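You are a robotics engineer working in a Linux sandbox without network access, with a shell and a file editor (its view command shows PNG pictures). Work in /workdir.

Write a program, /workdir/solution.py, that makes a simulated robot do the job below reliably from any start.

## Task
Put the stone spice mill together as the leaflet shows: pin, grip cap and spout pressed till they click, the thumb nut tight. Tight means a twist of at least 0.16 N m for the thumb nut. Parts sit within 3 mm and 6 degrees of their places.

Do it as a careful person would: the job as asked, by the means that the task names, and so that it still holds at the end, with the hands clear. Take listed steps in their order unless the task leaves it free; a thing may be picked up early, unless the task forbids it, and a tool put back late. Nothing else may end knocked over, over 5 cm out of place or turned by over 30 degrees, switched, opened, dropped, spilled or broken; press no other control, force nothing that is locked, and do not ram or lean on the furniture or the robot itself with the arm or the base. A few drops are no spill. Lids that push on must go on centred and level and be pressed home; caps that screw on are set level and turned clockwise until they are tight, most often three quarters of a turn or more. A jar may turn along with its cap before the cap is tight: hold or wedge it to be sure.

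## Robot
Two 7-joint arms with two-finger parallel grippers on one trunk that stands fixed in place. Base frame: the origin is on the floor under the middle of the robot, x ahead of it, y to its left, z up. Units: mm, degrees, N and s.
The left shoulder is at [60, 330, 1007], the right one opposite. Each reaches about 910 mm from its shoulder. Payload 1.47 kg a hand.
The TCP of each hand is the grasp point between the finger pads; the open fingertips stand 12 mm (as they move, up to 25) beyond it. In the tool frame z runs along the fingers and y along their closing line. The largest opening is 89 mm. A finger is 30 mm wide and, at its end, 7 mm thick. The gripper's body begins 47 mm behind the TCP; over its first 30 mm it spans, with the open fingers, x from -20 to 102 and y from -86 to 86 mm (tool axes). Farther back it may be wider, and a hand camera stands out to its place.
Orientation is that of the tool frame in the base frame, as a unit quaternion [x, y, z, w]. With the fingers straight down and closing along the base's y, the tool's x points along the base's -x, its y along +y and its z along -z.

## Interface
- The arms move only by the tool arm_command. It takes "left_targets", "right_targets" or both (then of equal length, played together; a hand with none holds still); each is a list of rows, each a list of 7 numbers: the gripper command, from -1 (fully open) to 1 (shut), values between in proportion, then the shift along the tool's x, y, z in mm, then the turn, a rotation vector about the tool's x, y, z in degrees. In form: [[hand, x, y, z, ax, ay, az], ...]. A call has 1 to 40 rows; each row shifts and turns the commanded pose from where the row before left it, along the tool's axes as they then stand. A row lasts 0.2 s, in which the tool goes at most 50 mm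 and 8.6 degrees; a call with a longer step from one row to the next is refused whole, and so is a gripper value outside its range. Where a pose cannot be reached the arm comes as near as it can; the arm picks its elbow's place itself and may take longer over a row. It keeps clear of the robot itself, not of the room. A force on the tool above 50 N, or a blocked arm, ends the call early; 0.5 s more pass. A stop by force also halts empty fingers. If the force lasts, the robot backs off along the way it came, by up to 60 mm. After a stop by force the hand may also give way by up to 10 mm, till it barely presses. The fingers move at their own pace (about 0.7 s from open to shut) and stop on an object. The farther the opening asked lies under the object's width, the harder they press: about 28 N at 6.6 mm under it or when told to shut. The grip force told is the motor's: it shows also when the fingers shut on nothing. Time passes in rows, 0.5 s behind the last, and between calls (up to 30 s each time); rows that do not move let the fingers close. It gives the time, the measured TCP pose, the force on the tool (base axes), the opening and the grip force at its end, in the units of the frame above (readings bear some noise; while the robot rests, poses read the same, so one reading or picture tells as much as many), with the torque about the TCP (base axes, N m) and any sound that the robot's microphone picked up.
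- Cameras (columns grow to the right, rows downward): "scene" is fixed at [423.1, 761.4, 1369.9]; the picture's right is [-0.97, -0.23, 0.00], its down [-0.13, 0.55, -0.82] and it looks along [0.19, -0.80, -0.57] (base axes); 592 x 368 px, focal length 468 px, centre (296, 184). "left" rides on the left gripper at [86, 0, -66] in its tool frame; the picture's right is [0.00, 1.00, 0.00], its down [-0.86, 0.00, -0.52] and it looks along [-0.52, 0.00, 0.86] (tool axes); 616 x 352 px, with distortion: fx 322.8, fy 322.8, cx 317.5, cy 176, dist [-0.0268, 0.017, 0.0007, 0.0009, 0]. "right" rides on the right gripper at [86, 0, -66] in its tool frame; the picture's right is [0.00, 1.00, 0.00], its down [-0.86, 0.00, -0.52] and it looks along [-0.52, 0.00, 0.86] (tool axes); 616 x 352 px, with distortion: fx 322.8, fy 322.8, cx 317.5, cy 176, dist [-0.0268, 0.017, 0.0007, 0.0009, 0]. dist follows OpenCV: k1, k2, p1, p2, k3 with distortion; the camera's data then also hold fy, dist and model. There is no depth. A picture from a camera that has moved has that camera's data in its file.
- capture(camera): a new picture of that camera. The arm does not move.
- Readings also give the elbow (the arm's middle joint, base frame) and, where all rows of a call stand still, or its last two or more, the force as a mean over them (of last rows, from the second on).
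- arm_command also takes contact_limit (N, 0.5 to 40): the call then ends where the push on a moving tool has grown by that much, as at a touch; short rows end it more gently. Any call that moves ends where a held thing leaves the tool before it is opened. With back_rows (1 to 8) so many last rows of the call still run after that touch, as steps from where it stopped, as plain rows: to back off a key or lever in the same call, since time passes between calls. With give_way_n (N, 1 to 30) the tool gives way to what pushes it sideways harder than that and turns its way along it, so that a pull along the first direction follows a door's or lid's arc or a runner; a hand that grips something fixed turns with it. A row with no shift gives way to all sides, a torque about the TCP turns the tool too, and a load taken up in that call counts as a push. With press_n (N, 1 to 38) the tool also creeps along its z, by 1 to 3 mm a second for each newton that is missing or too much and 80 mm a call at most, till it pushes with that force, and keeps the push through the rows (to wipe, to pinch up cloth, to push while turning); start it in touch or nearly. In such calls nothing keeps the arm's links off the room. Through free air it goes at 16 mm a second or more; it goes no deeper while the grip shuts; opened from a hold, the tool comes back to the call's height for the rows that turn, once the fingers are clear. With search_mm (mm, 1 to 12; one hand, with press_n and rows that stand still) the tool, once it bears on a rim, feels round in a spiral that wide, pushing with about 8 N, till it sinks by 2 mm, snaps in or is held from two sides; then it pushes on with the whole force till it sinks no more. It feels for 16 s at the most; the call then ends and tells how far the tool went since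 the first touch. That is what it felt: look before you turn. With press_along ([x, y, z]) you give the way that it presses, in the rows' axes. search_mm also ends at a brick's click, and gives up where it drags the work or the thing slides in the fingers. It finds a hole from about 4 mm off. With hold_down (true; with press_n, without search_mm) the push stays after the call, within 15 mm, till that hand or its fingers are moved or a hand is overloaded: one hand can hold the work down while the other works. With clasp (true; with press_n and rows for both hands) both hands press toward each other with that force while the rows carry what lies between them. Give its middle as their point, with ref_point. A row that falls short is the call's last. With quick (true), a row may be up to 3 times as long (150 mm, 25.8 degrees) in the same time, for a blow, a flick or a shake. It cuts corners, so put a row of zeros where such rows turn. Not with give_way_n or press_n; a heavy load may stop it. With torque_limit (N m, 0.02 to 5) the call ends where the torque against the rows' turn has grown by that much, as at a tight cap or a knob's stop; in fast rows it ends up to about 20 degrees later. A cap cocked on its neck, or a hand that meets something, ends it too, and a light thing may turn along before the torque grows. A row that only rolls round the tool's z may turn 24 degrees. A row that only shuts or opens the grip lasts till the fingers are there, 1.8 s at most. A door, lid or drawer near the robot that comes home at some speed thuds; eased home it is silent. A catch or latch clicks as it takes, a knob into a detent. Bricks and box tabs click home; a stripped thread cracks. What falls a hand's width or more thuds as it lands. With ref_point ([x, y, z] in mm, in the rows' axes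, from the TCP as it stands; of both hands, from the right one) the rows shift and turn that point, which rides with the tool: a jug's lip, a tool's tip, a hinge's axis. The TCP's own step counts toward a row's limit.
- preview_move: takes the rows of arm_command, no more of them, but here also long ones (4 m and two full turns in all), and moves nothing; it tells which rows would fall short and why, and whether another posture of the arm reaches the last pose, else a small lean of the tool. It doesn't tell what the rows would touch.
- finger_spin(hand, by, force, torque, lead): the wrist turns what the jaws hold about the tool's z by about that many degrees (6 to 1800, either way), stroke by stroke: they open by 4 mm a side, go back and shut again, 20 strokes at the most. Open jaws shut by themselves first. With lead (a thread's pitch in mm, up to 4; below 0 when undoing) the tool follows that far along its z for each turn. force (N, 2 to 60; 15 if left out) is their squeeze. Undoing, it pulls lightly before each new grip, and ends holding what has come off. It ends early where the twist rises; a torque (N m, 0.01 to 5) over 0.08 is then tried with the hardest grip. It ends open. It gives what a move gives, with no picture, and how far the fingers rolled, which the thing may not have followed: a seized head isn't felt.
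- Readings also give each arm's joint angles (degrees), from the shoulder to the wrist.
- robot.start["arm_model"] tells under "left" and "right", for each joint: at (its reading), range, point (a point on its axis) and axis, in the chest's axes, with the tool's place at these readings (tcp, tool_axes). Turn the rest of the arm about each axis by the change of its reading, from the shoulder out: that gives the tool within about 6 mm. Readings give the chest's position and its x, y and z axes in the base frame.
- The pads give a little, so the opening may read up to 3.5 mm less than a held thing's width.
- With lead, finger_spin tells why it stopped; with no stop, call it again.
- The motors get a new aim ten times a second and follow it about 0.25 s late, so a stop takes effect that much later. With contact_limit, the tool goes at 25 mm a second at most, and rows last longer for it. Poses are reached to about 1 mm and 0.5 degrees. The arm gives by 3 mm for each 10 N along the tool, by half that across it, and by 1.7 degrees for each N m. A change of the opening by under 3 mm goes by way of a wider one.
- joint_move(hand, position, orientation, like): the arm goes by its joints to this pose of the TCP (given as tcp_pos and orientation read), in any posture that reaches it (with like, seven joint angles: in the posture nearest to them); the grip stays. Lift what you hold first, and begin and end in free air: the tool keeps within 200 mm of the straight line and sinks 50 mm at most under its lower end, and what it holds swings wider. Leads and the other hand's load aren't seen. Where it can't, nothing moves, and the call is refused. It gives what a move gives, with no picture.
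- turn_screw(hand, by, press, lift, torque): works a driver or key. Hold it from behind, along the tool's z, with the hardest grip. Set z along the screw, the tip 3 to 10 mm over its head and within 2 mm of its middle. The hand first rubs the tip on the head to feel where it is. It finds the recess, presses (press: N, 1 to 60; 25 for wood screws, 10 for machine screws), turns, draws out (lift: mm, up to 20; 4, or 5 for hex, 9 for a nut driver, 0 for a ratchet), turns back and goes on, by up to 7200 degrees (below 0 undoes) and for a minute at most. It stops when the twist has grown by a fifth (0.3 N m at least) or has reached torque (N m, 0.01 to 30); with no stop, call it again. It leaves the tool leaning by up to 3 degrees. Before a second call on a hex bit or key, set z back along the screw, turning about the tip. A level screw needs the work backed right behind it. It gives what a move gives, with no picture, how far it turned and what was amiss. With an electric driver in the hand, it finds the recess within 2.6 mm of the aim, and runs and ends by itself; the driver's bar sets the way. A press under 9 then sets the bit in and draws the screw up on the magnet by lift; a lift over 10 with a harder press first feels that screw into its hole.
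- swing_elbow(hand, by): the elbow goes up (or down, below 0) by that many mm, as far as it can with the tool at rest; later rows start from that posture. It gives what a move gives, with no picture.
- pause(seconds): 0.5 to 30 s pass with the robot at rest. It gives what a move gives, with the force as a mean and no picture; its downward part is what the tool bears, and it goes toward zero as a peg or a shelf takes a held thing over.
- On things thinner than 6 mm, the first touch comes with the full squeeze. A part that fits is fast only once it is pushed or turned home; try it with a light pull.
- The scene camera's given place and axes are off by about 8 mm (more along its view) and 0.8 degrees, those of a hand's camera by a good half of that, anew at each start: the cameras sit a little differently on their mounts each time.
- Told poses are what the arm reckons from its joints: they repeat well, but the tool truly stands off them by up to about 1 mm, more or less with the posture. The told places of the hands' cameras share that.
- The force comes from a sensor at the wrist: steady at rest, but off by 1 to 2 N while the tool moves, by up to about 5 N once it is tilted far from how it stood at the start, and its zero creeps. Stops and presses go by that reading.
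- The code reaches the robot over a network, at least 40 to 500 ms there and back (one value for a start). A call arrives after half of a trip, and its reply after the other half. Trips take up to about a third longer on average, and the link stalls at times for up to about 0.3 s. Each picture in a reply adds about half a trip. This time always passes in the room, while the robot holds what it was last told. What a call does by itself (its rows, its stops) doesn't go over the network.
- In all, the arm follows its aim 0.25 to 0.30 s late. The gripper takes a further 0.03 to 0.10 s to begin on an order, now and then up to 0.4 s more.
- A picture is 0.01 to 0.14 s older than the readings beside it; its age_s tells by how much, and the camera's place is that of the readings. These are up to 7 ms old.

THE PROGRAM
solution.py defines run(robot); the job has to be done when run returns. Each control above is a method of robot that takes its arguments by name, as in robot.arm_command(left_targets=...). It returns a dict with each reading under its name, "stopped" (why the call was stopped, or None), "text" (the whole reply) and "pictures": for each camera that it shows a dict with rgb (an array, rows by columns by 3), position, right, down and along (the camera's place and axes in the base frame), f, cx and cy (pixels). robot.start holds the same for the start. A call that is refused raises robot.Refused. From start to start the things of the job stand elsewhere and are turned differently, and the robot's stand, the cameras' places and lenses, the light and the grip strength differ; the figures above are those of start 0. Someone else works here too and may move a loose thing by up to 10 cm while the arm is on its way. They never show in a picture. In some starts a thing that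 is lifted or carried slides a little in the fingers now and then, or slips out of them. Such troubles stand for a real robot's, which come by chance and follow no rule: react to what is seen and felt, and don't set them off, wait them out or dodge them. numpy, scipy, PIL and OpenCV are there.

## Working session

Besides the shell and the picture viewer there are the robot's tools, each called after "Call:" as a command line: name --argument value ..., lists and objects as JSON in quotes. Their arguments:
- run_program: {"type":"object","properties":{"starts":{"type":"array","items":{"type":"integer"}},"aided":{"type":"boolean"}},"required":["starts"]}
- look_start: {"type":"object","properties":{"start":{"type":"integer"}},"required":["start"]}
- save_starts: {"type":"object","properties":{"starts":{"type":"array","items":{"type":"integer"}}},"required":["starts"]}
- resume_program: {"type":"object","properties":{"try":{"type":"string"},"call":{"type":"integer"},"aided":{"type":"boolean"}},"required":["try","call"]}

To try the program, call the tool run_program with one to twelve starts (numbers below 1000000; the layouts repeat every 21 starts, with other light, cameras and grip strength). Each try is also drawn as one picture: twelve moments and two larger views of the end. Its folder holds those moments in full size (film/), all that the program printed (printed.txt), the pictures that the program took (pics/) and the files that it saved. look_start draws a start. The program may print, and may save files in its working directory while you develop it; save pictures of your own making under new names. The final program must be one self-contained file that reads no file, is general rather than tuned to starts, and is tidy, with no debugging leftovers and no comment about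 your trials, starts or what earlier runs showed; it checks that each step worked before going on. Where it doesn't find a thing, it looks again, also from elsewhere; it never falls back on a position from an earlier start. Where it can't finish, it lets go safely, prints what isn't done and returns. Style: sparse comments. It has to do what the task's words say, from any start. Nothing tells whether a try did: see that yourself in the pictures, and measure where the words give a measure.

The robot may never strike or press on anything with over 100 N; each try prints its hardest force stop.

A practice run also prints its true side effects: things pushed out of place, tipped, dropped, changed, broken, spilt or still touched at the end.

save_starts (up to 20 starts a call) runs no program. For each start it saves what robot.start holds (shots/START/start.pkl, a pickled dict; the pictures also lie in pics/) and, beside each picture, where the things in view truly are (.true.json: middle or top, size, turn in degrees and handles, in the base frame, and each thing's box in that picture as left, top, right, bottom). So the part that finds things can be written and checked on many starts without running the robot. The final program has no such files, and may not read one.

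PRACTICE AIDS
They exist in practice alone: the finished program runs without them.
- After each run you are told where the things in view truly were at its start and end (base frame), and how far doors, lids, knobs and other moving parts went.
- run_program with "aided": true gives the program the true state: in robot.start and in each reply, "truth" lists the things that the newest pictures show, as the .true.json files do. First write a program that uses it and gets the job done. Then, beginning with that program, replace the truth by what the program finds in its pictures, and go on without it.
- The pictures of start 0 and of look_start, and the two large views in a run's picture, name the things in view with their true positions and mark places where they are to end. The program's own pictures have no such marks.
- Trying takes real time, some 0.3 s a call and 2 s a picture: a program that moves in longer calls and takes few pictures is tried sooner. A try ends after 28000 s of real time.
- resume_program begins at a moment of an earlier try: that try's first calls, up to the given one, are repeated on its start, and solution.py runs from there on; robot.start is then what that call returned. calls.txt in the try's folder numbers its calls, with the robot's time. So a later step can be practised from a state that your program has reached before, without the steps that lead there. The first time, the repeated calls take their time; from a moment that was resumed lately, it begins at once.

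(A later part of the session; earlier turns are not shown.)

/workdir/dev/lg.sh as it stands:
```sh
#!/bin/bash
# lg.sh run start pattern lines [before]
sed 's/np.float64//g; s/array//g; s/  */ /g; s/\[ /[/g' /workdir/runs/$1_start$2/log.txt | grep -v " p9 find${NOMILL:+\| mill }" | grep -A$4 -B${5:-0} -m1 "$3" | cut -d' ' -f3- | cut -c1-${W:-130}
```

Call:
run_program --starts '[96,97,98,99,100,101,102,103,104,91,73,78]' --aided true

```text
start 96: the program ran to its end; ended at 607 s after 219 calls; force stops 0; side effects: none; picture: runs/027_start96/film.png
truly, at the start (base frame, mm): spice mill base middle [699.0, 44.0, 782.0], turned -92.0 degrees; top millstone middle [709.0, 260.0, 778.0], turned -87.0 degrees; brass spacer middle [539.0, 148.0, 738.0], turned 146.0 degrees; drive bar middle [527.0, 336.0, 740.0], turned 101.0 degrees; steel washer middle [750.0, -223.0, 745.0], turned -85.0 degrees; leather washer middle [685.0, -228.0, 745.0], turned -85.0 degrees; mill grip middle [601.0, 237.0, 757.0], turned -104.0 degrees; flour cup middle [771.0, -138.0, 748.0], turned -17.0 degrees; flour sieve middle [670.0, -150.0, 740.0], turned -90.0 degrees; pivot pin middle [820.0, -217.0, 773.0], turned -175.0 degrees; thumb nut middle [543.0, 99.0, 739.0], turned -158.0 degrees; grip cap middle [546.0, -25.0, 739.0], turned 66.0 degrees; flour spout middle [587.0, -140.0, 739.0], turned 144.0 degrees; kulfi stick middle [556.0, 464.0, 798.0], turned -90.0 degrees; kulfi stick middle [556.0, 500.0, 798.0], turned -90.0 degrees; kulfi stick middle [556.0, 536.0, 798.0], turned -90.0 degrees
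truly, at the end (base frame, mm): spice mill base middle [699.0, 45.0, 782.0], turned -92.0 degrees; top millstone middle [700.0, 79.0, 882.0], turned -93.0 degrees; drive bar middle [700.0, 79.0, 860.0], turned 87.0 degrees; steel washer middle [700.0, 80.0, 872.0], turned 65.0 degrees; leather washer middle [656.0, 81.0, 862.0], turned -141.0 degrees; mill grip middle [656.0, 81.0, 892.0], turned -112.0 degrees; flour cup middle [696.0, -39.0, 766.0], turned 41.0 degrees; flour sieve middle [696.0, -39.0, 787.0], turned -32.0 degrees; thumb nut middle [700.0, 79.0, 884.0], turned 130.0 degrees; grip cap middle [656.0, 81.0, 931.0], turned 74.0 degrees; flour spout middle [698.0, -11.0, 821.0], turned -91.0 degrees; stick holder middle [554.0, 575.0, 744.0], turned -90.0 degrees; green mould lid middle [665.0, 475.0, 739.0], turned 180.0 degrees
The mill is assembled.

start 97: the program ran to its end; ended at 880 s after 303 calls; force stops 0; side effects: none; picture: runs/027_start97/film.png
truly, at the start (base frame, mm): spice mill base middle [702.0, 69.0, 782.0], turned 92.0 degrees; top millstone middle [801.0, 361.0, 778.0], turned 76.0 degrees; drive bar middle [667.0, 260.0, 740.0], turned -84.0 degrees; steel washer middle [752.0, -212.0, 745.0], turned -94.0 degrees; leather washer middle [687.0, -208.0, 745.0], turned -94.0 degrees; mill grip middle [768.0, 248.0, 757.0], turned 97.0 degrees; flour cup middle [692.0, -115.0, 748.0], turned -64.0 degrees; flour sieve middle [578.0, -145.0, 740.0], turned -57.0 degrees; pivot pin middle [822.0, -217.0, 773.0], turned 176.0 degrees; thumb nut middle [567.0, 0.0, 739.0], turned -178.0 degrees; grip cap middle [529.0, 50.0, 739.0], turned 63.0 degrees; flour spout middle [597.0, 248.0, 739.0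], turned -151.0 degrees; kulfi stick middle [556.0, 464.0, 798.0], turned -90.0 degrees; kulfi stick middle [556.0, 500.0, 798.0], turned -90.0 degrees; kulfi stick middle [556.0, 536.0, 798.0], turned -90.0 degrees; kulfi stick middle [556.0, 572.0, 798.0], turned -90.0 degrees
truly, at the end (base frame, mm): spice mill base middle [701.0, 69.0, 782.0], turned 92.0 degrees; top millstone middle [703.0, 34.0, 882.0], turned 92.0 degrees; brass spacer middle [702.0, 34.0, 842.0], turned 125.0 degrees; drive bar middle [703.0, 34.0, 860.0], turned -88.0 degrees; steel washer middle [703.0, 34.0, 872.0], turned -93.0 degrees; leather washer middle [747.0, 35.0, 862.0], turned -130.0 degrees; mill grip middle [748.0, 36.0, 892.0], turned 75.0 degrees; flour sieve middle [698.0, 153.0, 787.0], turned -100.0 degrees; thumb nut middle [702.0, 34.0, 884.0], turned 57.0 degrees; grip cap middle [747.0, 36.0, 931.0], turned 71.0 degrees; flour spout middle [700.0, 124.0, 821.0], turned 92.0 degrees; kulfi stick middle [556.0, 464.0, 798.0], turned -90.0 degrees; kulfi stick middle [556.0, 500.0, 798.0], turned -90.0 degrees; kulfi stick middle [556.0, 536.0, 798.0], turned -90.0 degrees; kulfi stick middle [556.0, 572.0, 798.0], turned -90.0 degrees; kulfi stick middle [556.0, 608.0, 798.0], turned -90.0 degrees
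top stone: the left hand fell short
flour sieve: the flour sieve does not go on
flour spout: the flour spout slipped out of the fingers
The mill is assembled.

start 98: the program ran to its end; ended at 733 s after 233 calls; force stops 0; side effects: none; picture: runs/027_start98/film.png
truly, at the start (base frame, mm): spice mill base middle [702.0, 21.0, 782.0], turned -84.0 degrees; top millstone middle [764.0, 306.0, 778.0], turned -178.0 degrees; brass spacer middle [775.0, 192.0, 738.0], turned -3.0 degrees; drive bar middle [540.0, -99.0, 740.0], turned -132.0 degrees; steel washer middle [675.0, -273.0, 745.0], turned -93.0 degrees; leather washer middle [610.0, -270.0, 745.0], turned -93.0 degrees; mill grip middle [580.0, 215.0, 757.0], turned 42.0 degrees; flour cup middle [757.0, -167.0, 748.0], turned 33.0 degrees; flour sieve middle [660.0, -164.0, 740.0], turned 100.0 degrees; pivot pin middle [745.0, -276.0, 773.0], turned 177.0 degrees; thumb nut middle [539.0, 43.0, 739.0], turned 151.0 degrees; grip cap middle [645.0, 184.0, 739.0], turned -166.0 degrees; flour spout middle [529.0, -170.0, 739.0], turned 166.0 degrees; kulfi stick middle [556.0, 414.0, 798.0], turned -90.0 degrees; kulfi stick middle [556.0, 450.0, 798.0], turned -90.0 degrees; parts rest middle [670.0, -273.0, 743.0], turned 177.0 degrees
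truly, at the end (base frame, mm): spice mill base middle [701.0, 21.0, 782.0], turned -84.0 degrees; top millstone middle [698.0, 56.0, 882.0], turned -85.0 degrees; drive bar middle [697.0, 56.0, 860.0], turned -85.0 degrees; steel washer middle [697.0, 55.0, 872.0], turned -137.0 degrees; leather washer middle [653.0, 52.0, 862.0], turned -128.0 degrees; mill grip middle [654.0, 51.0, 892.0], turned 44.0 degrees; flour cup middle [710.0, -63.0, 766.0], turned 98.0 degrees; flour sieve middle [710.0, -63.0, 787.0], turned 166.0 degrees; thumb nut middle [698.0, 56.0, 884.0], turned 61.0 degrees; grip cap middle [654.0, 52.0, 931.0], turned -161.0 degrees; flour spout middle [707.0, -34.0, 821.0], turned -85.0 degrees; kulfi stick middle [556.0, 414.0, 798.0], turned -90.0 degrees; stick holder middle [554.0, 525.0, 744.0], turned -90.0 degrees; green mould lid middle [665.0, 425.0, 739.0], turned 180.0 degrees
The mill is assembled.

start 99: the program ran to its end; ended at 574 s after 212 calls; force stops 0; side effects: none; picture: runs/027_start99/film.png
truly, at the start (base frame, mm): spice mill base middle [666.0, 66.0, 782.0], turned -141.0 degrees; top millstone middle [848.0, 237.0, 778.0], turned 142.0 degrees; brass spacer middle [591.0, 172.0, 738.0], turned -50.0 degrees; drive bar middle [668.0, 271.0, 740.0], turned -146.0 degrees; steel washer middle [472.0, -169.0, 745.0], turned -136.0 degrees; leather washer middle [427.0, -123.0, 745.0], turned -136.0 degrees; mill grip middle [628.0, 214.0, 757.0], turned 21.0 degrees; flour cup middle [489.0, -30.0, 748.0], turned 69.0 degrees; flour sieve middle [359.0, -31.0, 740.0], turned -143.0 degrees; pivot pin middle [521.0, -219.0, 773.0], turned 134.0 degrees; thumb nut middle [406.0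, 12.0, 739.0], turned -55.0 degrees; grip cap middle [670.0, 350.0, 739.0], turned -25.0 degrees; flour spout middle [515.0, 141.0, 739.0], turned 159.0 degrees; parts rest middle [469.0, -166.0, 743.0], turned 134.0 degrees; spice mill leaflet middle [788.0, -118.0, 863.0], turned -135.0 degrees
truly, at the end (base frame, mm): spice mill base middle [666.0, 66.0, 782.0], turned -141.0 degrees; top millstone middle [693.0, 90.0, 882.0], turned -142.0 degrees; drive bar middle [693.0, 89.0, 860.0], turned -142.0 degrees; steel washer middle [693.0, 89.0, 872.0], turned -103.0 degrees; leather washer middle [667.0, 125.0, 862.0], turned -55.0 degrees; mill grip middle [666.0, 125.0, 892.0], turned 14.0 degrees; flour sieve middle [602.0, 13.0, 787.0], turned -74.0 degrees; thumb nut middle [693.0, 89.0, 884.0], turned -131.0 degrees; grip cap middle [666.0, 124.0, 931.0], turned -41.0 degrees; flour spout middle [623.0, 31.0, 821.0], turned -141.0 degrees; parts rest middle [469.0, -166.0, 743.0], turned 134.0 degrees
The mill is assembled.

start 100: the program ran to its end; ended at 605 s after 209 calls; force stops 0; side effects: none; picture: runs/027_start100/film.png
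truly, at the start (base frame, mm): spice mill base middle [690.0, 107.0, 782.0], turned -90.0 degrees; top millstone middle [743.0, 342.0, 778.0], turned -69.0 degrees; brass spacer middle [633.0, 259.0, 738.0], turned 170.0 degrees; drive bar middle [527.0, 301.0, 740.0], turned -102.0 degrees; steel washer middle [679.0, -151.0, 745.0], turned -91.0 degrees; leather washer middle [614.0, -149.0, 745.0], turned -91.0 degrees; mill grip middle [534.0, 132.0, 757.0], turned 126.0 degrees; flour cup middle [778.0, -81.0, 748.0], turned -89.0 degrees; flour sieve middle [653.0, -74.0, 740.0], turned -9.0 degrees; pivot pin middle [749.0, -152.0, 773.0], turned 179.0 degrees; thumb nut middle [548.0, 83.0, 739.0], turned -93.0 degrees; grip cap middle [635.0, 309.0, 739.0], turned -160.0 degrees; flour spout middle [548.0, -48.0, 739.0], turned 1.0 degrees; parts rest middle [674.0, -150.0, 743.0], turned 179.0 degrees; kulfi stick middle [556.0, 514.0, 798.0], turned -90.0 degrees; kulfi stick middle [556.0, 550.0, 798.0], turned -90.0 degrees
truly, at the end (base frame, mm): spice mill base middle [690.0, 107.0, 782.0], turned -90.0 degrees; top millstone middle [690.0, 142.0, 882.0], turned -90.0 degrees; drive bar middle [690.0, 142.0, 860.0], turned -90.0 degrees; steel washer middle [690.0, 142.0, 872.0], turned -135.0 degrees; leather washer middle [646.0, 142.0, 862.0], turned -45.0 degrees; mill grip middle [646.0, 142.0, 892.0], turned 137.0 degrees; flour cup middle [689.0, 22.0, 766.0], turned -27.0 degrees; flour sieve middle [689.0, 22.0, 787.0], turned 35.0 degrees; thumb nut middle [690.0, 142.0, 884.0], turned -145.0 degrees; grip cap middle [646.0, 142.0, 931.0], turned -180.0 degrees; flour spout middle [690.0, 52.0, 821.0], turned -90.0 degrees
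The mill is assembled.

start 101: the program ran to its end; ended at 643 s after 236 calls; force stops 0; side effects: none; picture: runs/027_start101/film.png
truly, at the start (base frame, mm): spice mill base middle [720.0, 70.0, 782.0], turned -131.0 degrees; top millstone middle [909.0, 220.0, 778.0], turned -114.0 degrees; brass spacer middle [803.0, 352.0, 738.0], turned 179.0 degrees; drive bar middle [725.0, 311.0, 740.0], turned -29.0 degrees; steel washer middle [566.0, -191.0, 745.0], turned -136.0 degrees; leather washer middle [522.0, -144.0, 745.0], turned -136.0 degrees; mill grip middle [578.0, 115.0, 757.0], turned 148.0 degrees; flour cup middle [622.0, -107.0, 748.0], turned 130.0 degrees; flour sieve middle [549.0, -25.0, 740.0], turned -94.0 degrees; pivot pin middle [615.0, -241.0, 773.0], turned 134.0 degrees; thumb nut middle [372.0, -24.0, 739.0], turned -117.0 degrees; grip cap middle [669.0, 243.0, 739.0], turned 104.0 degrees; flour spout middle [509.0, 66.0, 739.0], turned -154.0 degrees; parts rest middle [563.0, -187.0, 743.0], turned 134.0 degrees
truly, at the end (base frame, mm): spice mill base middle [720.0, 71.0, 782.0], turned -131.0 degrees; top millstone middle [741.0, 97.0, 882.0], turned -130.0 degrees; drive bar middle [742.0, 97.0, 860.0], turned 50.0 degrees; steel washer middle [743.0, 98.0, 872.0], turned -95.0 degrees; leather washer middle [708.0, 125.0, 862.0], turned -169.0 degrees; mill grip middle [708.0, 126.0, 892.0], turned 160.0 degrees; flour cup middle [665.0, 7.0, 766.0], turned 149.0 degrees; flour sieve middle [665.0, 7.0, 787.0], turned -101.0 degrees; thumb nut middle [742.0, 97.0, 884.0], turned -167.0 degrees; grip cap middle [708.0, 126.0, 931.0], turned 103.0 degrees; flour spout middle [683.0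, 29.0, 821.0], turned -131.0 degrees; parts rest middle [563.0, -187.0, 743.0], turned 134.0 degrees
flour sieve: the flour sieve is not where it should be
The mill is assembled.

start 102: the program ran to its end; ended at 656 s after 231 calls; force stops 0; side effects: none; picture: runs/027_start102/film.png
truly, at the start (base frame, mm): spice mill base middle [664.0, 3.0, 782.0], turned -91.0 degrees; top millstone middle [759.0, 244.0, 778.0], turned -75.0 degrees; brass spacer middle [621.0, 235.0, 738.0], turned 24.0 degrees; drive bar middle [594.0, 186.0, 740.0], turned 17.0 degrees; steel washer middle [790.0, -273.0, 745.0], turned -80.0 degrees; leather washer middle [726.0, -284.0, 745.0], turned -80.0 degrees; mill grip middle [640.0, 329.0, 757.0], turned 8.0 degrees; flour cup middle [524.0, -24.0, 748.0], turned -74.0 degrees; flour sieve middle [664.0, -174.0, 740.0], turned -81.0 degrees; pivot pin middle [859.0, -261.0, 773.0], turned -170.0 degrees; thumb nut middle [554.0, -302.0, 739.0], turned 83.0 degrees; grip cap middle [548.0, 261.0, 739.0], turned -7.0 degrees; flour spout middle [582.0, -213.0, 739.0], turned 35.0 degrees
truly, at the end (base frame, mm): spice mill base middle [664.0, 3.0, 782.0], turned -91.0 degrees; top millstone middle [664.0, 38.0, 882.0], turned -92.0 degrees; drive bar middle [664.0, 38.0, 860.0], turned -92.0 degrees; steel washer middle [664.0, 38.0, 872.0], turned 82.0 degrees; leather washer middle [620.0, 39.0, 862.0], turned 1.0 degrees; mill grip middle [619.0, 39.0, 892.0], turned -18.0 degrees; flour cup middle [662.0, -82.0, 766.0], turned -26.0 degrees; flour sieve middle [662.0, -82.0, 787.0], turned -37.0 degrees; thumb nut middle [664.0, 38.0, 884.0], turned -34.0 degrees; grip cap middle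 [620.0, 39.0, 931.0], turned -18.0 degrees; flour spout middle [663.0, -52.0, 821.0], turned -91.0 degrees; kulfi stick middle [556.0, 414.0, 798.0], turned -90.0 degrees; stick holder middle [554.0, 525.0, 744.0], turned -90.0 degrees; green mould lid middle [665.0, 425.0, 739.0], turned 180.0 degrees
thumb nut: the thumb nut slipped out of the fingers
The mill is assembled.

start 103: the program ran to its end; ended at 876 s after 343 calls; force stops 0; side effects: none; picture: runs/027_start103/film.png
truly, at the start (base frame, mm): spice mill base middle [691.0, -7.0, 782.0], turned -92.0 degrees; top millstone middle [756.0, 236.0, 778.0], turned -77.0 degrees; brass spacer middle [566.0, 192.0, 738.0], turned -61.0 degrees; drive bar middle [594.0, 298.0, 740.0], turned 69.0 degrees; steel washer middle [698.0, -278.0, 745.0], turned -97.0 degrees; leather washer middle [633.0, -270.0, 745.0], turned -97.0 degrees; mill grip middle [632.0, 238.0, 757.0], turned 74.0 degrees; flour cup middle [785.0, -199.0, 748.0], turned -75.0 degrees; flour sieve middle [539.0, 18.0, 740.0], turned 175.0 degrees; pivot pin middle [767.0, -287.0, 773.0], turned 173.0 degrees; thumb nut middle [887.0, -272.0, 739.0], turned -72.0 degrees; grip cap middle [511.0, 312.0, 739.0], turned -164.0 degrees; flour spout middle [546.0, -186.0, 739.0], turned -53.0 degrees; kulfi stick middle [556.0, 414.0, 798.0], turned -90.0 degrees; kulfi stick middle [556.0, 450.0, 798.0], turned -90.0 degrees; kulfi stick middle [556.0, 486.0, 798.0], turned -90.0 degrees
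truly, at the end (base frame, mm): spice mill base middle [691.0, -7.0, 782.0], turned -92.0 degrees; top millstone middle [691.0, 29.0, 882.0], turned -92.0 degrees; drive bar middle [692.0, 28.0, 860.0], turned 88.0 degrees; steel washer middle [692.0, 28.0, 872.0], turned -119.0 degrees; leather washer middle [648.0, 31.0, 862.0], turned -134.0 degrees; mill grip middle [648.0, 30.0, 892.0], turned -106.0 degrees; flour cup middle [688.0, -90.0, 766.0], turned -52.0 degrees; flour sieve middle [687.0, -90.0, 787.0], turned -112.0 degrees; thumb nut middle [692.0, 28.0, 884.0], turned -114.0 degrees; grip cap middle [647.0, 30.0, 931.0], turned -171.0 degrees; flour spout middle [690.0, -62.0, 821.0], turned -92.0 degrees; kulfi stick middle [556.0, 414.0, 798.0], turned -90.0 degrees; kulfi stick middle [556.0, 450.0, 798.0], turned -90.0 degrees; kulfi stick middle [556.0, 486.0, 798.0], turned -90.0 degrees; kulfi stick middle [556.0, 522.0, 798.0], turned -90.0 degrees; kulfi stick middle [556.0, 558.0, 798.0], turned -90.0 degrees
steel washer: the steel washer slipped out of the fingers
steel washer: the steel washer is not where it should be
steel washer: the steel washer is not where it should be
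thumb nut: the thumb nut slipped out of the fingers
mill grip: the mill grip slipped out of the fingers
flour cup: the flour cup slipped out of the fingers
flour sieve: the flour sieve is not where it should be
The mill is assembled.

start 104: the program ran to its end; ended at 621 s after 229 calls; force stops 0; side effects: none; picture: runs/027_start104/film.png
truly, at the start (base frame, mm): spice mill base middle [711.0, -5.0, 782.0], turned -89.0 degrees; top millstone middle [722.0, 206.0, 778.0], turned -80.0 degrees; brass spacer middle [655.0, 315.0, 738.0], turned 51.0 degrees; drive bar middle [580.0, 234.0, 740.0], turned 69.0 degrees; steel washer middle [695.0, -259.0, 745.0], turned -93.0 degrees; leather washer middle [630.0, -256.0, 745.0], turned -93.0 degrees; mill grip middle [538.0, 93.0, 757.0], turned -17.0 degrees; flour cup middle [724.0, -184.0, 748.0], turned -101.0 degrees; flour sieve middle [569.0, -126.0, 740.0], turned -93.0 degrees; pivot pin middle [765.0, -263.0, 773.0], turned 177.0 degrees; thumb nut middle [833.0, -302.0, 739.0], turned 152.0 degrees; grip cap middle [514.0, 202.0, 739.0], turned -140.0 degrees; flour spout middle [563.0, 24.0, 739.0], turned 120.0 degrees; kulfi stick middle [556.0, 414.0, 798.0], turned -90.0 degrees; kulfi stick middle [556.0, 450.0, 798.0], turned -90.0 degrees; kulfi stick middle [556.0, 486.0, 798.0], turned -90.0 degrees
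truly, at the end (base frame, mm): spice mill base middle [711.0, -5.0, 782.0], turned -89.0 degrees; top millstone middle [711.0, 31.0, 882.0], turned -90.0 degrees; drive bar middle [711.0, 30.0, 860.0], turned 90.0 degrees; leather washer middle [666.0, 30.0, 862.0], turned -127.0 degrees; mill grip middle [666.0, 31.0, 892.0], turned -11.0 degrees; flour cup middle [712.0, -88.0, 766.0], turned -41.0 degrees; flour sieve middle [712.0, -88.0, 787.0], turned -32.0 degrees; thumb nut middle [711.0, 30.0, 884.0], turned 113.0 degrees; grip cap middle [667.0, 31.0, 931.0], turned -150.0 degrees; flour spout middle [712.0, -60.0, 821.0], turned -89.0 degrees; green mould lid middle [665.0, 425.0, 739.0], turned 180.0 degrees
The mill is assembled.

start 91: the program ran to its end; ended at 635 s after 236 calls; force stops 0; side effects: none; picture: runs/027_start91/film.png
truly, at the start (base frame, mm): spice mill base middle [697.0, 66.0, 782.0], turned -132.0 degrees; top millstone middle [910.0, 209.0, 778.0], turned -118.0 degrees; brass spacer middle [636.0, 214.0, 738.0], turned 87.0 degrees; drive bar middle [583.0, 146.0, 740.0], turned -129.0 degrees; steel washer middle [534.0, -130.0, 745.0], turned -135.0 degrees; leather washer middle [488.0, -85.0, 745.0], turned -135.0 degrees; mill grip middle [693.0, 247.0, 757.0], turned 105.0 degrees; flour cup middle [685.0, -315.0, 748.0], turned -6.0 degrees; flour sieve middle [411.0, -17.0, 740.0], turned 78.0 degrees; pivot pin middle [584.0, -180.0, 773.0], turned 135.0 degrees; thumb nut middle [496.0, 32.0, 739.0], turned 74.0 degrees; grip cap middle [825.0, 368.0, 739.0], turned -5.0 degrees; flour spout middle [569.0, -52.0, 739.0], turned -54.0 degrees; parts rest middle [531.0, -127.0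, 743.0], turned 135.0 degrees
truly, at the end (base frame, mm): spice mill base middle [697.0, 67.0, 782.0], turned -132.0 degrees; top millstone middle [720.0, 93.0, 882.0], turned -132.0 degrees; drive bar middle [720.0, 93.0, 860.0], turned -133.0 degrees; steel washer middle [721.0, 92.0, 872.0], turned -93.0 degrees; leather washer middle [688.0, 122.0, 862.0], turned -46.0 degrees; mill grip middle [688.0, 122.0, 892.0], turned 95.0 degrees; flour cup middle [641.0, 5.0, 766.0], turned 29.0 degrees; flour sieve middle [641.0, 5.0, 787.0], turned 72.0 degrees; thumb nut middle [720.0, 93.0, 884.0], turned -27.0 degrees; grip cap middle [688.0, 122.0, 931.0], turned -23.0 degrees; flour spout middle [660.0, 25.0, 821.0], turned -132.0 degrees; parts rest middle [531.0, -127.0, 743.0], turned 135.0 degrees
The mill is assembled.

start 73: the program ran to its end; ended at 3540 s after 1033 calls; force stops 0; side effects: none; picture: runs/027_start73/film.png
truly, at the start (base frame, mm): spice mill base middle [690.0, 7.0, 782.0], turned -90.0 degrees; top millstone middle [738.0, 234.0, 778.0], turned -63.0 degrees; brass spacer middle [817.0, 36.0, 738.0], turned 120.0 degrees; drive bar middle [558.0, 292.0, 740.0], turned -114.0 degrees; steel washer middle [628.0, -250.0, 745.0], turned -98.0 degrees; leather washer middle [563.0, -241.0, 745.0], turned -98.0 degrees; mill grip middle [599.0, 194.0, 757.0], turned -164.0 degrees; flour cup middle [798.0, -236.0, 748.0], turned 80.0 degrees; flour sieve middle [531.0, -75.0, 740.0], turned 6.0 degrees; pivot pin middle [697.0, -260.0, 773.0], turned 172.0 degrees; thumb nut middle [808.0, -171.0, 739.0], turned 6.0 degrees; grip cap middle [552.0, 167.0, 739.0], turned -90.0 degrees; flour spout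 middle [712.0, -164.0, 739.0], turned -53.0 degrees; kulfi stick middle [556.0, 414.0, 798.0], turned -90.0 degrees; kulfi stick middle [556.0, 450.0, 798.0], turned -90.0 degrees; kulfi stick middle [556.0, 486.0, 798.0], turned -90.0 degrees
truly, at the end (base frame, mm): spice mill base middle [641.0, 14.0, 782.0], turned -76.0 degrees; top millstone middle [633.0, 48.0, 882.0], turned -76.0 degrees; drive bar middle [632.0, 48.0, 860.0], turned -76.0 degrees; steel washer middle [632.0, 48.0, 872.0], turned -132.0 degrees; leather washer middle [563.0, -241.0, 745.0], turned -98.0 degrees; mill grip middle [599.0, 194.0, 757.0], turned -164.0 degrees; flour cup middle [798.0, -236.0, 748.0], turned 80.0 degrees; flour sieve middle [615.0, -172.0, 740.0], turned -9.0 degrees; thumb nut middle [632.0, 48.0, 893.0], turned 133.0 degrees; grip cap middle [552.0, 167.0, 739.0], turned -90.0 degrees; flour spout middle [712.0, -164.0, 739.0], turned -53.0 degrees; kulfi stick middle [556.0, 414.0, 798.0], turned -90.0 degrees; kulfi stick middle [556.0, 450.0, 798.0], turned -90.0 degrees; kulfi stick middle [556.0, 486.0, 798.0], turned -90.0 degrees; kulfi stick middle [556.0, 522.0, 798.0], turned -90.0 degrees; kulfi stick middle [556.0, 558.0, 798.0], turned -90.0 degrees
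thumb nut: the thumb nut does not come tight
thumb nut: the thumb nut does not come tight
thumb nut: the thumb nut does not come tight
thumb nut: the thumb nut does not come tight
thumb nut: the thumb nut does not come tight
thumb nut: the thumb nut does not come tight
thumb nut: the thumb nut does not come tight
thumb nut: the thumb nut does not come tight
thumb nut: the thumb nut does not come tight
thumb nut: the thumb nut does not come tight
Stopped: the thumb nut could not be fitted.
Not done: thumb nut, leather washer, mill grip, grip cap, flour cup, flour sieve, flour spout.

start 78: the program ran to its end; ended at 591 s after 235 calls; force stops 0; side effects: none; picture: runs/027_start78/film.png
truly, at the start (base frame, mm): spice mill base middle [666.0, 66.0, 782.0], turned -141.0 degrees; top millstone middle [848.0, 237.0, 778.0], turned 142.0 degrees; brass spacer middle [591.0, 172.0, 738.0], turned -50.0 degrees; drive bar middle [668.0, 271.0, 740.0], turned -146.0 degrees; steel washer middle [472.0, -169.0, 745.0], turned -136.0 degrees; leather washer middle [427.0, -123.0, 745.0], turned -136.0 degrees; mill grip middle [628.0, 214.0, 757.0], turned 21.0 degrees; flour cup middle [489.0, -30.0, 748.0], turned 69.0 degrees; flour sieve middle [359.0, -31.0, 740.0], turned -143.0 degrees; pivot pin middle [521.0, -219.0, 773.0], turned 134.0 degrees; thumb nut middle [406.0, 12.0, 739.0], turned -55.0 degrees; grip cap middle [670.0, 350.0, 739.0], turned -25.0 degrees; flour spout middle [515.0, 141.0, 739.0], turned 159.0 degrees; parts rest middle [469.0, -166.0, 743.0], turned 134.0 degrees
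truly, at the end (base frame, mm): spice mill base middle [666.0, 66.0, 782.0], turned -141.0 degrees; top millstone middle [694.0, 89.0, 882.0], turned -143.0 degrees; drive bar middle [694.0, 89.0, 860.0], turned -143.0 degrees; steel washer middle [694.0, 89.0, 872.0], turned -105.0 degrees; leather washer middle [667.0, 124.0, 862.0], turned -49.0 degrees; mill grip middle [666.0, 124.0, 892.0], turned 0.0 degrees; flour cup middle [601.0, 14.0, 766.0], turned 138.0 degrees; flour sieve middle [600.0, 14.0, 787.0], turned -75.0 degrees; thumb nut middle [693.0, 89.0, 884.0], turned -114.0 degrees; grip cap middle [667.0, 124.0, 931.0], turned -43.0 degrees; flour spout middle [623.0, 31.0, 821.0], turned -141.0 degrees; parts rest middle [469.0, -166.0, 743.0], turned 134.0 degrees
The mill is assembled.
```

```bash
cd /workdir/dev; W=150 ./lg.sh 027 73 "plan steel" 62 | grep -v "mill found"; grep -n -A12 "strokes" ../runs/027_start73/trace.txt | head -24 | cut -c1-200
```

```text
p28 plan steel 5.4 steel (('right', 0, 14, 0), 44) None False
p29 pick steel [-0.8 0.2 0. ] 0.0 0.39 true[-0.4 -1.2 -0.5]
p29 shut 24.8 [0.4 -0.3 -0.1] [0. 0.1 0. ]
p30 held steel [-0. 0. 1.1] 0.3 0.2 true[-0.8 -1.5 -0.8] tilt1 xy[-0.5 -0.1] 0.28
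p30 mill [0.3 0.8 -0.5] 0.0 0.71 true[-0.1 -0.2 1. ] yaw-0.1
p30 down steel [0.1 -0.3 -0.1] [0.2 0.1 0. ] False
p31 mill [0.1 -0.2 0.3] -0.1 0.72 true[-0.2 -0.1 0.7] yaw-0.0
p31 placed steel [-0. 0. -1.1] 0.53 true[-0.7 -0. 0.7]
p31 plan nut 1.5 nut (('right', 0, 28, 0), -27) None False
p32 pick nut [0.5 -0.7 0. ] 0.0 0.6 true[-0.9 -0.6 -0.5]
p32 shut 27.5 [0.5 0.5 0.1] [0.3 0.2 0.3]
p33 held nut [-0. -0. -1.6] 0.45 0.44 true[-1. -0.4 -2.5] tilt1 xy[0.2 -0.2] 0.48
p33 mill [-0.1 0.5 0.1] 0.0 0.73 true[-0.1 -0.6 0.5] yaw-0.0
p33 down nut [0.5 -0.1 3.6] [0.5 0.3 0.4] False
p33 felt [-0. -0.5 3.3] [9.9 8.4 4.2] False
p33 felt [1.4 0.1 2.9] [2.3 6.5 4.3] False
p33 felt [1.7 0.6 2.8] [-0.3 -0.8 0.9] False
p34 held nut [-0. -0. -0.1] 0.39 0.39 true[-1.2 -0.9 -2. ] tilt2 xy[-0.5 -0.4] 0.50
p34 mill [0.2 -0.1 -0.1] 0.1 0.73 true[-0.3 -0.5 0.7] yaw-0.2
p34 down nut [0.6 0.7 23.7] [0. -0.3 -1.4] False
p34 felt [-1.2 1.8 1.5] [2.9 -3.5 7.8] False
p35 mill [-0.3 -0.1 0.3] -0.0 0.71 true[-0. -0.4 0.4] yaw-0.1
p35 placed nut [-0.5 1.7 1.4] 0.53 true[-0.5 0.7 0.4] tilt1
p35 strokes left 0 69 -41
p36 mill [-0.5 -1.2 -0.2] -0.0 0.81 true[0.5 0.9 0.6] yaw-0.1
p36 stroke 110 False 27.5 [-0.2 1.4 0.2] [0.09 -0.15 -0.02]
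p36 stroke 220 False 27.5 [-0.4 0.2 0.5] [0.03 -0.1 -0.02]
p36 stroke 330 False 27.9 [0. 0.8 0.3] [0.17 -0.14 -0.01]
p36 stroke 440 False 27.5 [-0.2 0.6 0. ] [0.17 -0.13 -0.01]
p36 stroke 550 False 27.5 [-0.2 0.7 2.9] [0.09 -0.13 -0.01]
p36 stroke 660 False 27.9 [0. 1. 0.2] [0.15 -0.12 -0.01]
p36 stroke 770 False 27.2 [0.2 0.8 0.2] [0.19 -0.12 -0.01]
p36 stroke 880 False 27.5 [-0.2 0.2 0.4] [0.15 -0.1 -0.02]
p36 stroke 991 False 27.9 [0.2 1. 0.5] [0.18 -0.14 -0.02]
p36 stroke 1101 False 27.2 [-0.1 0.9 0.3] [0.18 -0.14 -0.01]
p36 stroke 1211 False 27.5 [0.4 1.3 0.4] [0.13 -0.14 -0.01]
p36 stroke 1321 False 27.9 [-0.5 0.3 0.3] [0.1 -0.09 -0.01]
p36 stroke 1432 False 27.2 [-0.3 0.7 0.6] [0.16 -0.13 -0.02]
p36 stroke 1543 False 27.5 [0.3 0.5 0.2] [0.07 -0.09 -0.01]
p36 stroke 1653 False 27.9 [-0.4 0.6 0.2] [0.01 -0.12 -0.02]
p36 stroke 1764 False 27.2 [-0.3 0.3 0.2] [0.1 -0.13 -0.02]
p36 stroke 1875 False 27.5 [-0.5 0. 0.5] [0.07 -0.12 -0.02]
p36 stroke 1985 False 27.9 [-0.6 -0.1 2.7] [0.05 -0.09 -0.01]
p36 stroke 2096 False 27.2 [-0.5 0.2 2.8] [0.02 -0.05 -0.02]
p36 stroke 2206 False 27.5 [0.6 1. 0.3] [0.14 -0.1 -0.02]
p36 stroke 2317 False 27.9 [-0.4 0.2 0.3] [0.03 -0.09 -0.02]
p36 stroke 2428 False 27.2 [0. 0.5 0.5] [0.04 -0.07 -0.02]
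p36 stroke 2538 False 27.5 [-0.4 0. 0.2] [0.03 -0.07 -0.03]
p36 stroke 2649 False 27.9 [-0.1 0.7 0.4] [0.12 -0.13 -0.02]
p36 stroke 2760 False 27.2 [0.5 1. 0. ] [0.16 -0.07 -0.01]
p36 stroke 2871 False 27.5 [-0.2 0.9 2.8] [0.09 -0.14 -0.02]
p36 stroke 2981 False 27.9 [-0.7 -0.5 0.2] [0.06 -0.12 -0.02]
p36 stroke 3092 False 27.2 [-0.2 0.4 0.3] [0.05 -0.09 -0.02]
p36 stroke 3203 False 27.5 [0.1 0.7 1.1] [0.08 -0.12 -0.01]
p36 stroke 3314 False 27.9 [-0.6 0.1 0.3] [0.02 -0.06 -0.02]
p36 stroke 3425 False 27.2 [-0.4 0.4 0.4] [0.15 -0.15 -0.01]
p36 stroke 3537 False 27.5 [-0.1 1. 0.3] [0.1 -0.07 -0.02]
p36 stroke 3647 False 27.9 [0.1 1. 0.4] [0.17 -0.13 -0.01]
p37 fast False true[-0. 0.9 0.6]
p37 TROUBLE nut the thumb nut does not come tight 
p38 strokes right 0 68 -42
p39 mill [-0.6 0.4 -1.5] -0.3 0.74 true[0.5 0. 1. ] yaw0.1
169:## strokes left 0 69 -41
170-#117 401.8 r n20 {} p[ 349.2 -399.7 1028.9] hd0 ln10 miss2.0 F[ 0.3  0.2 -0.3] T[-0.03  0.02 -0.02] w37.7 g0.1 q[23, -52, -27, 145, -23, 74, 8] []
171-#118 403.6 r n0 {'joint_move': 1} p[ 350.  -399.9 1030.6] hd0 ln10 miss2.0 F[-0.2  0.2 -0.2] T[-0.03 -0.04 -0.03] w37.7 g0.0 q[-13, -45, -2, 146, 1, 69, -15] []
172-#119 408.3 l n19 {} p[634.1  48.8 935.8] hd69 ln0 miss1.9 F[-0.5 -0.3  0.5] T[ 0.05 -0.08 -0.02] w36.0 g0.0 q[9, 38, 26, 72, -16, 74, 104] []
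173-##  mill [-0.5 -1.2 -0.2] -0.0 0.81 true[0.5 0.9 0.6] yaw-0.1
174-#121 412.0 l n10 {'contact_limit': 5} p[631.9  46.8 910.6] hd69 ln0 miss0.7 F[-0.9 -0.4  0.2] T[ 0.06 -0.14 -0.01] w36.0 g0.1 q[8, 39, 28, 75, -18, 70, 105] []
175-#122 416.5 l n17 {'torque_limit': 0.15} p[632.2  47.6 911.1] hd-41 ln0 miss0.9 F[-0.2  1.4  0.2] T[ 0.09 -0.15 -0.02] w27.5 g13.5 q[-3, 44, 45, 74, -31, 74, 1] []
176-##  stroke 110 False 27.5 [-0.2  1.4  0.2] [ 0.09 -0.15 -0.02]
177-#123 419.6 l n10 {'quick': True} p[631.8  47.6 911.5] hd69 ln0 miss1.1 F[-0.4 -0.3  0.2] T[ 0.05 -0.07 -0.02] w36.0 g0.1 q[8, 39, 28, 75, -18, 70, 105] []
178-#124 424.1 l n17 {'torque_limit': 0.15} p[631.8  47.4 911.5] hd-41 ln0 miss1.2 F[-0.4  0.2  0.5] T[ 0.03 -0.1  -0.02] w27.5 g14.0 q[-3, 44, 45, 74, -31, 74, 1] []
179-##  stroke 220 False 27.5 [-0.4  0.2  0.5] [ 0.03 -0.1  -0.02]
180-#125 427.3 l n10 {'quick': True} p[632.1  46.6 911.7] hd69 ln0 miss1.3 F[-0.5 -0.1  0.4] T[ 0.02 -0.08 -0.02] w36.0 g0.1 q[8, 39, 28, 75, -18, 70, 105] []
181-#126 431.8 l n17 {'torque_limit': 0.15} p[632.3  47.2 911.5] hd-41 ln0 miss1.3 F[0.  0.8 0.3] T[ 0.17 -0.14 -0.01] w27.9 g13.8 q[-3, 45, 45, 74, -31, 74, 2] []
--
282:## strokes right 0 68 -42
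283-#195 686.0 l n13 {} p[ 348.8  399.8 1030.4] hd0 ln10 miss1.5 F[-0.6 -0.2  0.1] T[ 0.03 -0.1  -0.02] w45.2 g0.0 q[-20, -45, 4, 146, 6, 70, -19] []
284-#196 691.1 r n21 {} p[632.7  47.1 937.8] hd68 ln0 miss1.1 F[0.3 0.1 0.3] T[0.01 0.01 0.01] w35.7 g0.1 q[25, 52, 20, 47, -16, 83, -29] []
285-##  mill [-0.6  0.4 -1.5] -0.3 0.74 true[0.5 0.  1. ] yaw0.1
286-#198 694.8 r n10 {'contact_limit': 5} p[632.3  48.7 911.1] hd68 ln0 miss1.3 F[0.2 0.  0.1] T[0.01 0.02 0.01] w35.7 g0.0 q[24, 51, 20, 52, -16, 78, -28] []
287-#199 699.3 r n17 {'torque_limit': 0.15} p[631.9  47.6 911. ] hd-42 ln0 miss1.3 F[ 0.4 -0.4  2.4] T[-0.03  0.02  0.  ] w27.2 g11.3 q[33, 50, 1, 53, -1, 77, 76] []
288-##  stroke 110 False 27.2 [ 0.4 -0.4  2.4] [-0.03  0.02  0.  ]
289-#200 702.4 r n10 {'quick': True} p[632.1  48.4 910.9] hd68 ln0 miss0.9 F[ 0.1 -0.1  0. ] T[ 0.02 -0.01  0.  ] w35.7 g0.1 q[24, 51, 18, 52, -15, 78, -29] []
290-#201 707.0 r n17 {'torque_limit': 0.15} p[631.6  47.6 910.9] hd-42 ln0 miss1.3 F[ 0.1 -1.   0.2] T[-0.05  0.05  0.01] w27.5 g13.3 q[32, 50, 4, 53, -3, 77, 77] []
291-##  stroke 220 False 27.5 [ 0.1 -1.   0.2] [-0.05  0.05  0.01]
```

```bash
cd /workdir/dev; NOMILL=1 W=150 ./lg.sh 027 97 "TROUBLE stone" 10 5;  grep -n -B4 -A6 "fell short" ../runs/027_start97/trace.txt | cut -c1-260; cd ../runs; for d in 02[0-7]_*; do [ -f $d/log.txt ] && grep -E "(down|placed) nut" $d/log.txt | sed -E 's/ +/ /g; s/\[ /[/g' | cut -d' ' -f6- | tr '\n' ' ' | cut -c1-110 | sed "s/^/$d /"; done | awk '{print}' | head -0
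```

```text
p17 held stone [0. 0. 1.8] 0.06 0.03 true[2.9 1.3 -2.2] yaw-0.0 tilt1 xy[3.1 0.4] 0.78
p17 aside stone 0 [-0.1 -0.2 1.7] [1.5 -1.1 -5.2]
p17 plan stone 9.2 stone (('left', 3, 28, 195), -104) None False
p18 pick stone [3. -0.7 0. ] -0.1 0.77 true[0.3 1.1 0.9] yaw0.1
p18 shut 7.5 [-0.5 -0.1 -0.8] [-2.6 0.9 0.2]
p18 TROUBLE stone the left hand fell short 
p18 put down stone [-0.3 -0.8 0.9] [-0.5 -0.1 -5.3]
p20 glimpse stone [([548., 337., 777.])]
p22 checked stone 0.45 [548.3 337.3 729.1] 0 true d[0.7 0.7 0.6] tilt0 wide 20
p22 plan stone 8.7 stone (('left', 0, 42, 180), -5) None False
p23 pick stone [1.1 1.4 0. ] -1.5 0.79 true[-0.5 -0.1 0.9] yaw1.3
p23 shut 8.1 [-0.9 -1.2 1. ] [0.2 -2.8 0.2]
p24 held stone [-0. -0. -2.2] 0.28 0.25 true[2.2 -0.9 -6.8] yaw5.2 tilt1 xy[3. -2.6] 0.69
p24 down stone [0.6 1. 4.3] [-0.6 1.2 -4.5] False
p25 stone [-2.83 -1.82] 5.3 0.76 true[0.4 1.2 -0.7] yaw-0.1
p26 stone [0.02 -0.31] 0.1 0.76 true[-0.2 0.4 -1. ] yaw0.2
79-##  shut 7.5 [-0.5 -0.1 -0.8] [-2.6  0.9  0.2]
80-#59 162.8 l n5 {} p[593.1 316.4 815.9] hd-105 ln28 miss0.7 F[-0.6  0.4 -7. ] T[-0.16 -0.31  0.06] w7.5 g20.8 q[-10, 72, 0, 36, -155, -85, 60] []
81-#60 166.8 l n25 {} p[636.8 231.9 987.1] hd-73 ln28 miss224.8 F[-0.3  0.  -7. ] T[ 0.05 -0.32  0.04] w7.5 g21.0 q[4, 60, -28, 29, -128, -89, 98] ['left hand out of reach, approached as far as the arm can: row 14 (row 14: joint 6 at its end (1 is at the shou'
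82-#61 167.7 l n17 {} p[637.6 230.7 987.3] hd-73 ln29 miss223.5 F[-0.4  0.  -6.7] T[ 0.07 -0.33  0.05] w7.5 g21.3 q[4, 61, -31, 26, -125, -91, 99] ['left hand out of reach, approached as far as the arm can: row 1 (row 1: the arm is stretched; short by 13.0 mm'
83:## TROUBLE stone the left hand fell short 
84-#62 168.9 l n3 {} p[636.6 230.8 989.8] hd-73 ln29 miss1.2 F[-0.3  0.1 -7. ] T[ 0.04 -0.32  0.02] w7.5 g20.6 q[4, 62, -33, 25, -123, -92, 100] []
85-#63 174.8 l n21 {} p[546.6 382.1 907. ] hd17 ln28 miss1.1 F[ 0.2 -0.1 -7.1] T[0.34 0.01 0.01] w7.5 g20.7 q[55, 30, -78, 115, -132, -37, 150] []
86-#64 181.7 l n30 {'contact_limit': 7.8999999999999995} p[546.5 381.1 794.9] hd17 ln28 miss3.6 F[-0.5 -0.1 -5.3] T[ 0.09  0.02 -0.07] w7.5 g20.3 q[31, 26, -48, 126, -111, -17, 124] ['stopped in row 30 (left hand): the force on the tool changed by as much as w
87-##  put down stone [-0.3 -0.8  0.9] [-0.5 -0.1 -5.3]
88-#65 185.4 l n14 {} p[547.6 380.8 907.7] hd17 ln28 miss1.4 F[ 0.   0.  -0.5] T[ 0.04 -0.04  0.  ] w17.7 g0.1 q[56, 32, -80, 115, -128, -39, 146] []
89-#66 188.5 l n12 {} p[ 350.4  399.8 1029.4] hd0 ln10 miss0.8 F[ 0.4  0.  -0.1] T[0.03 0.05 0.01] w17.7 g0.1 q[90, 29, -130, 122, -150, -72, 130] []
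```

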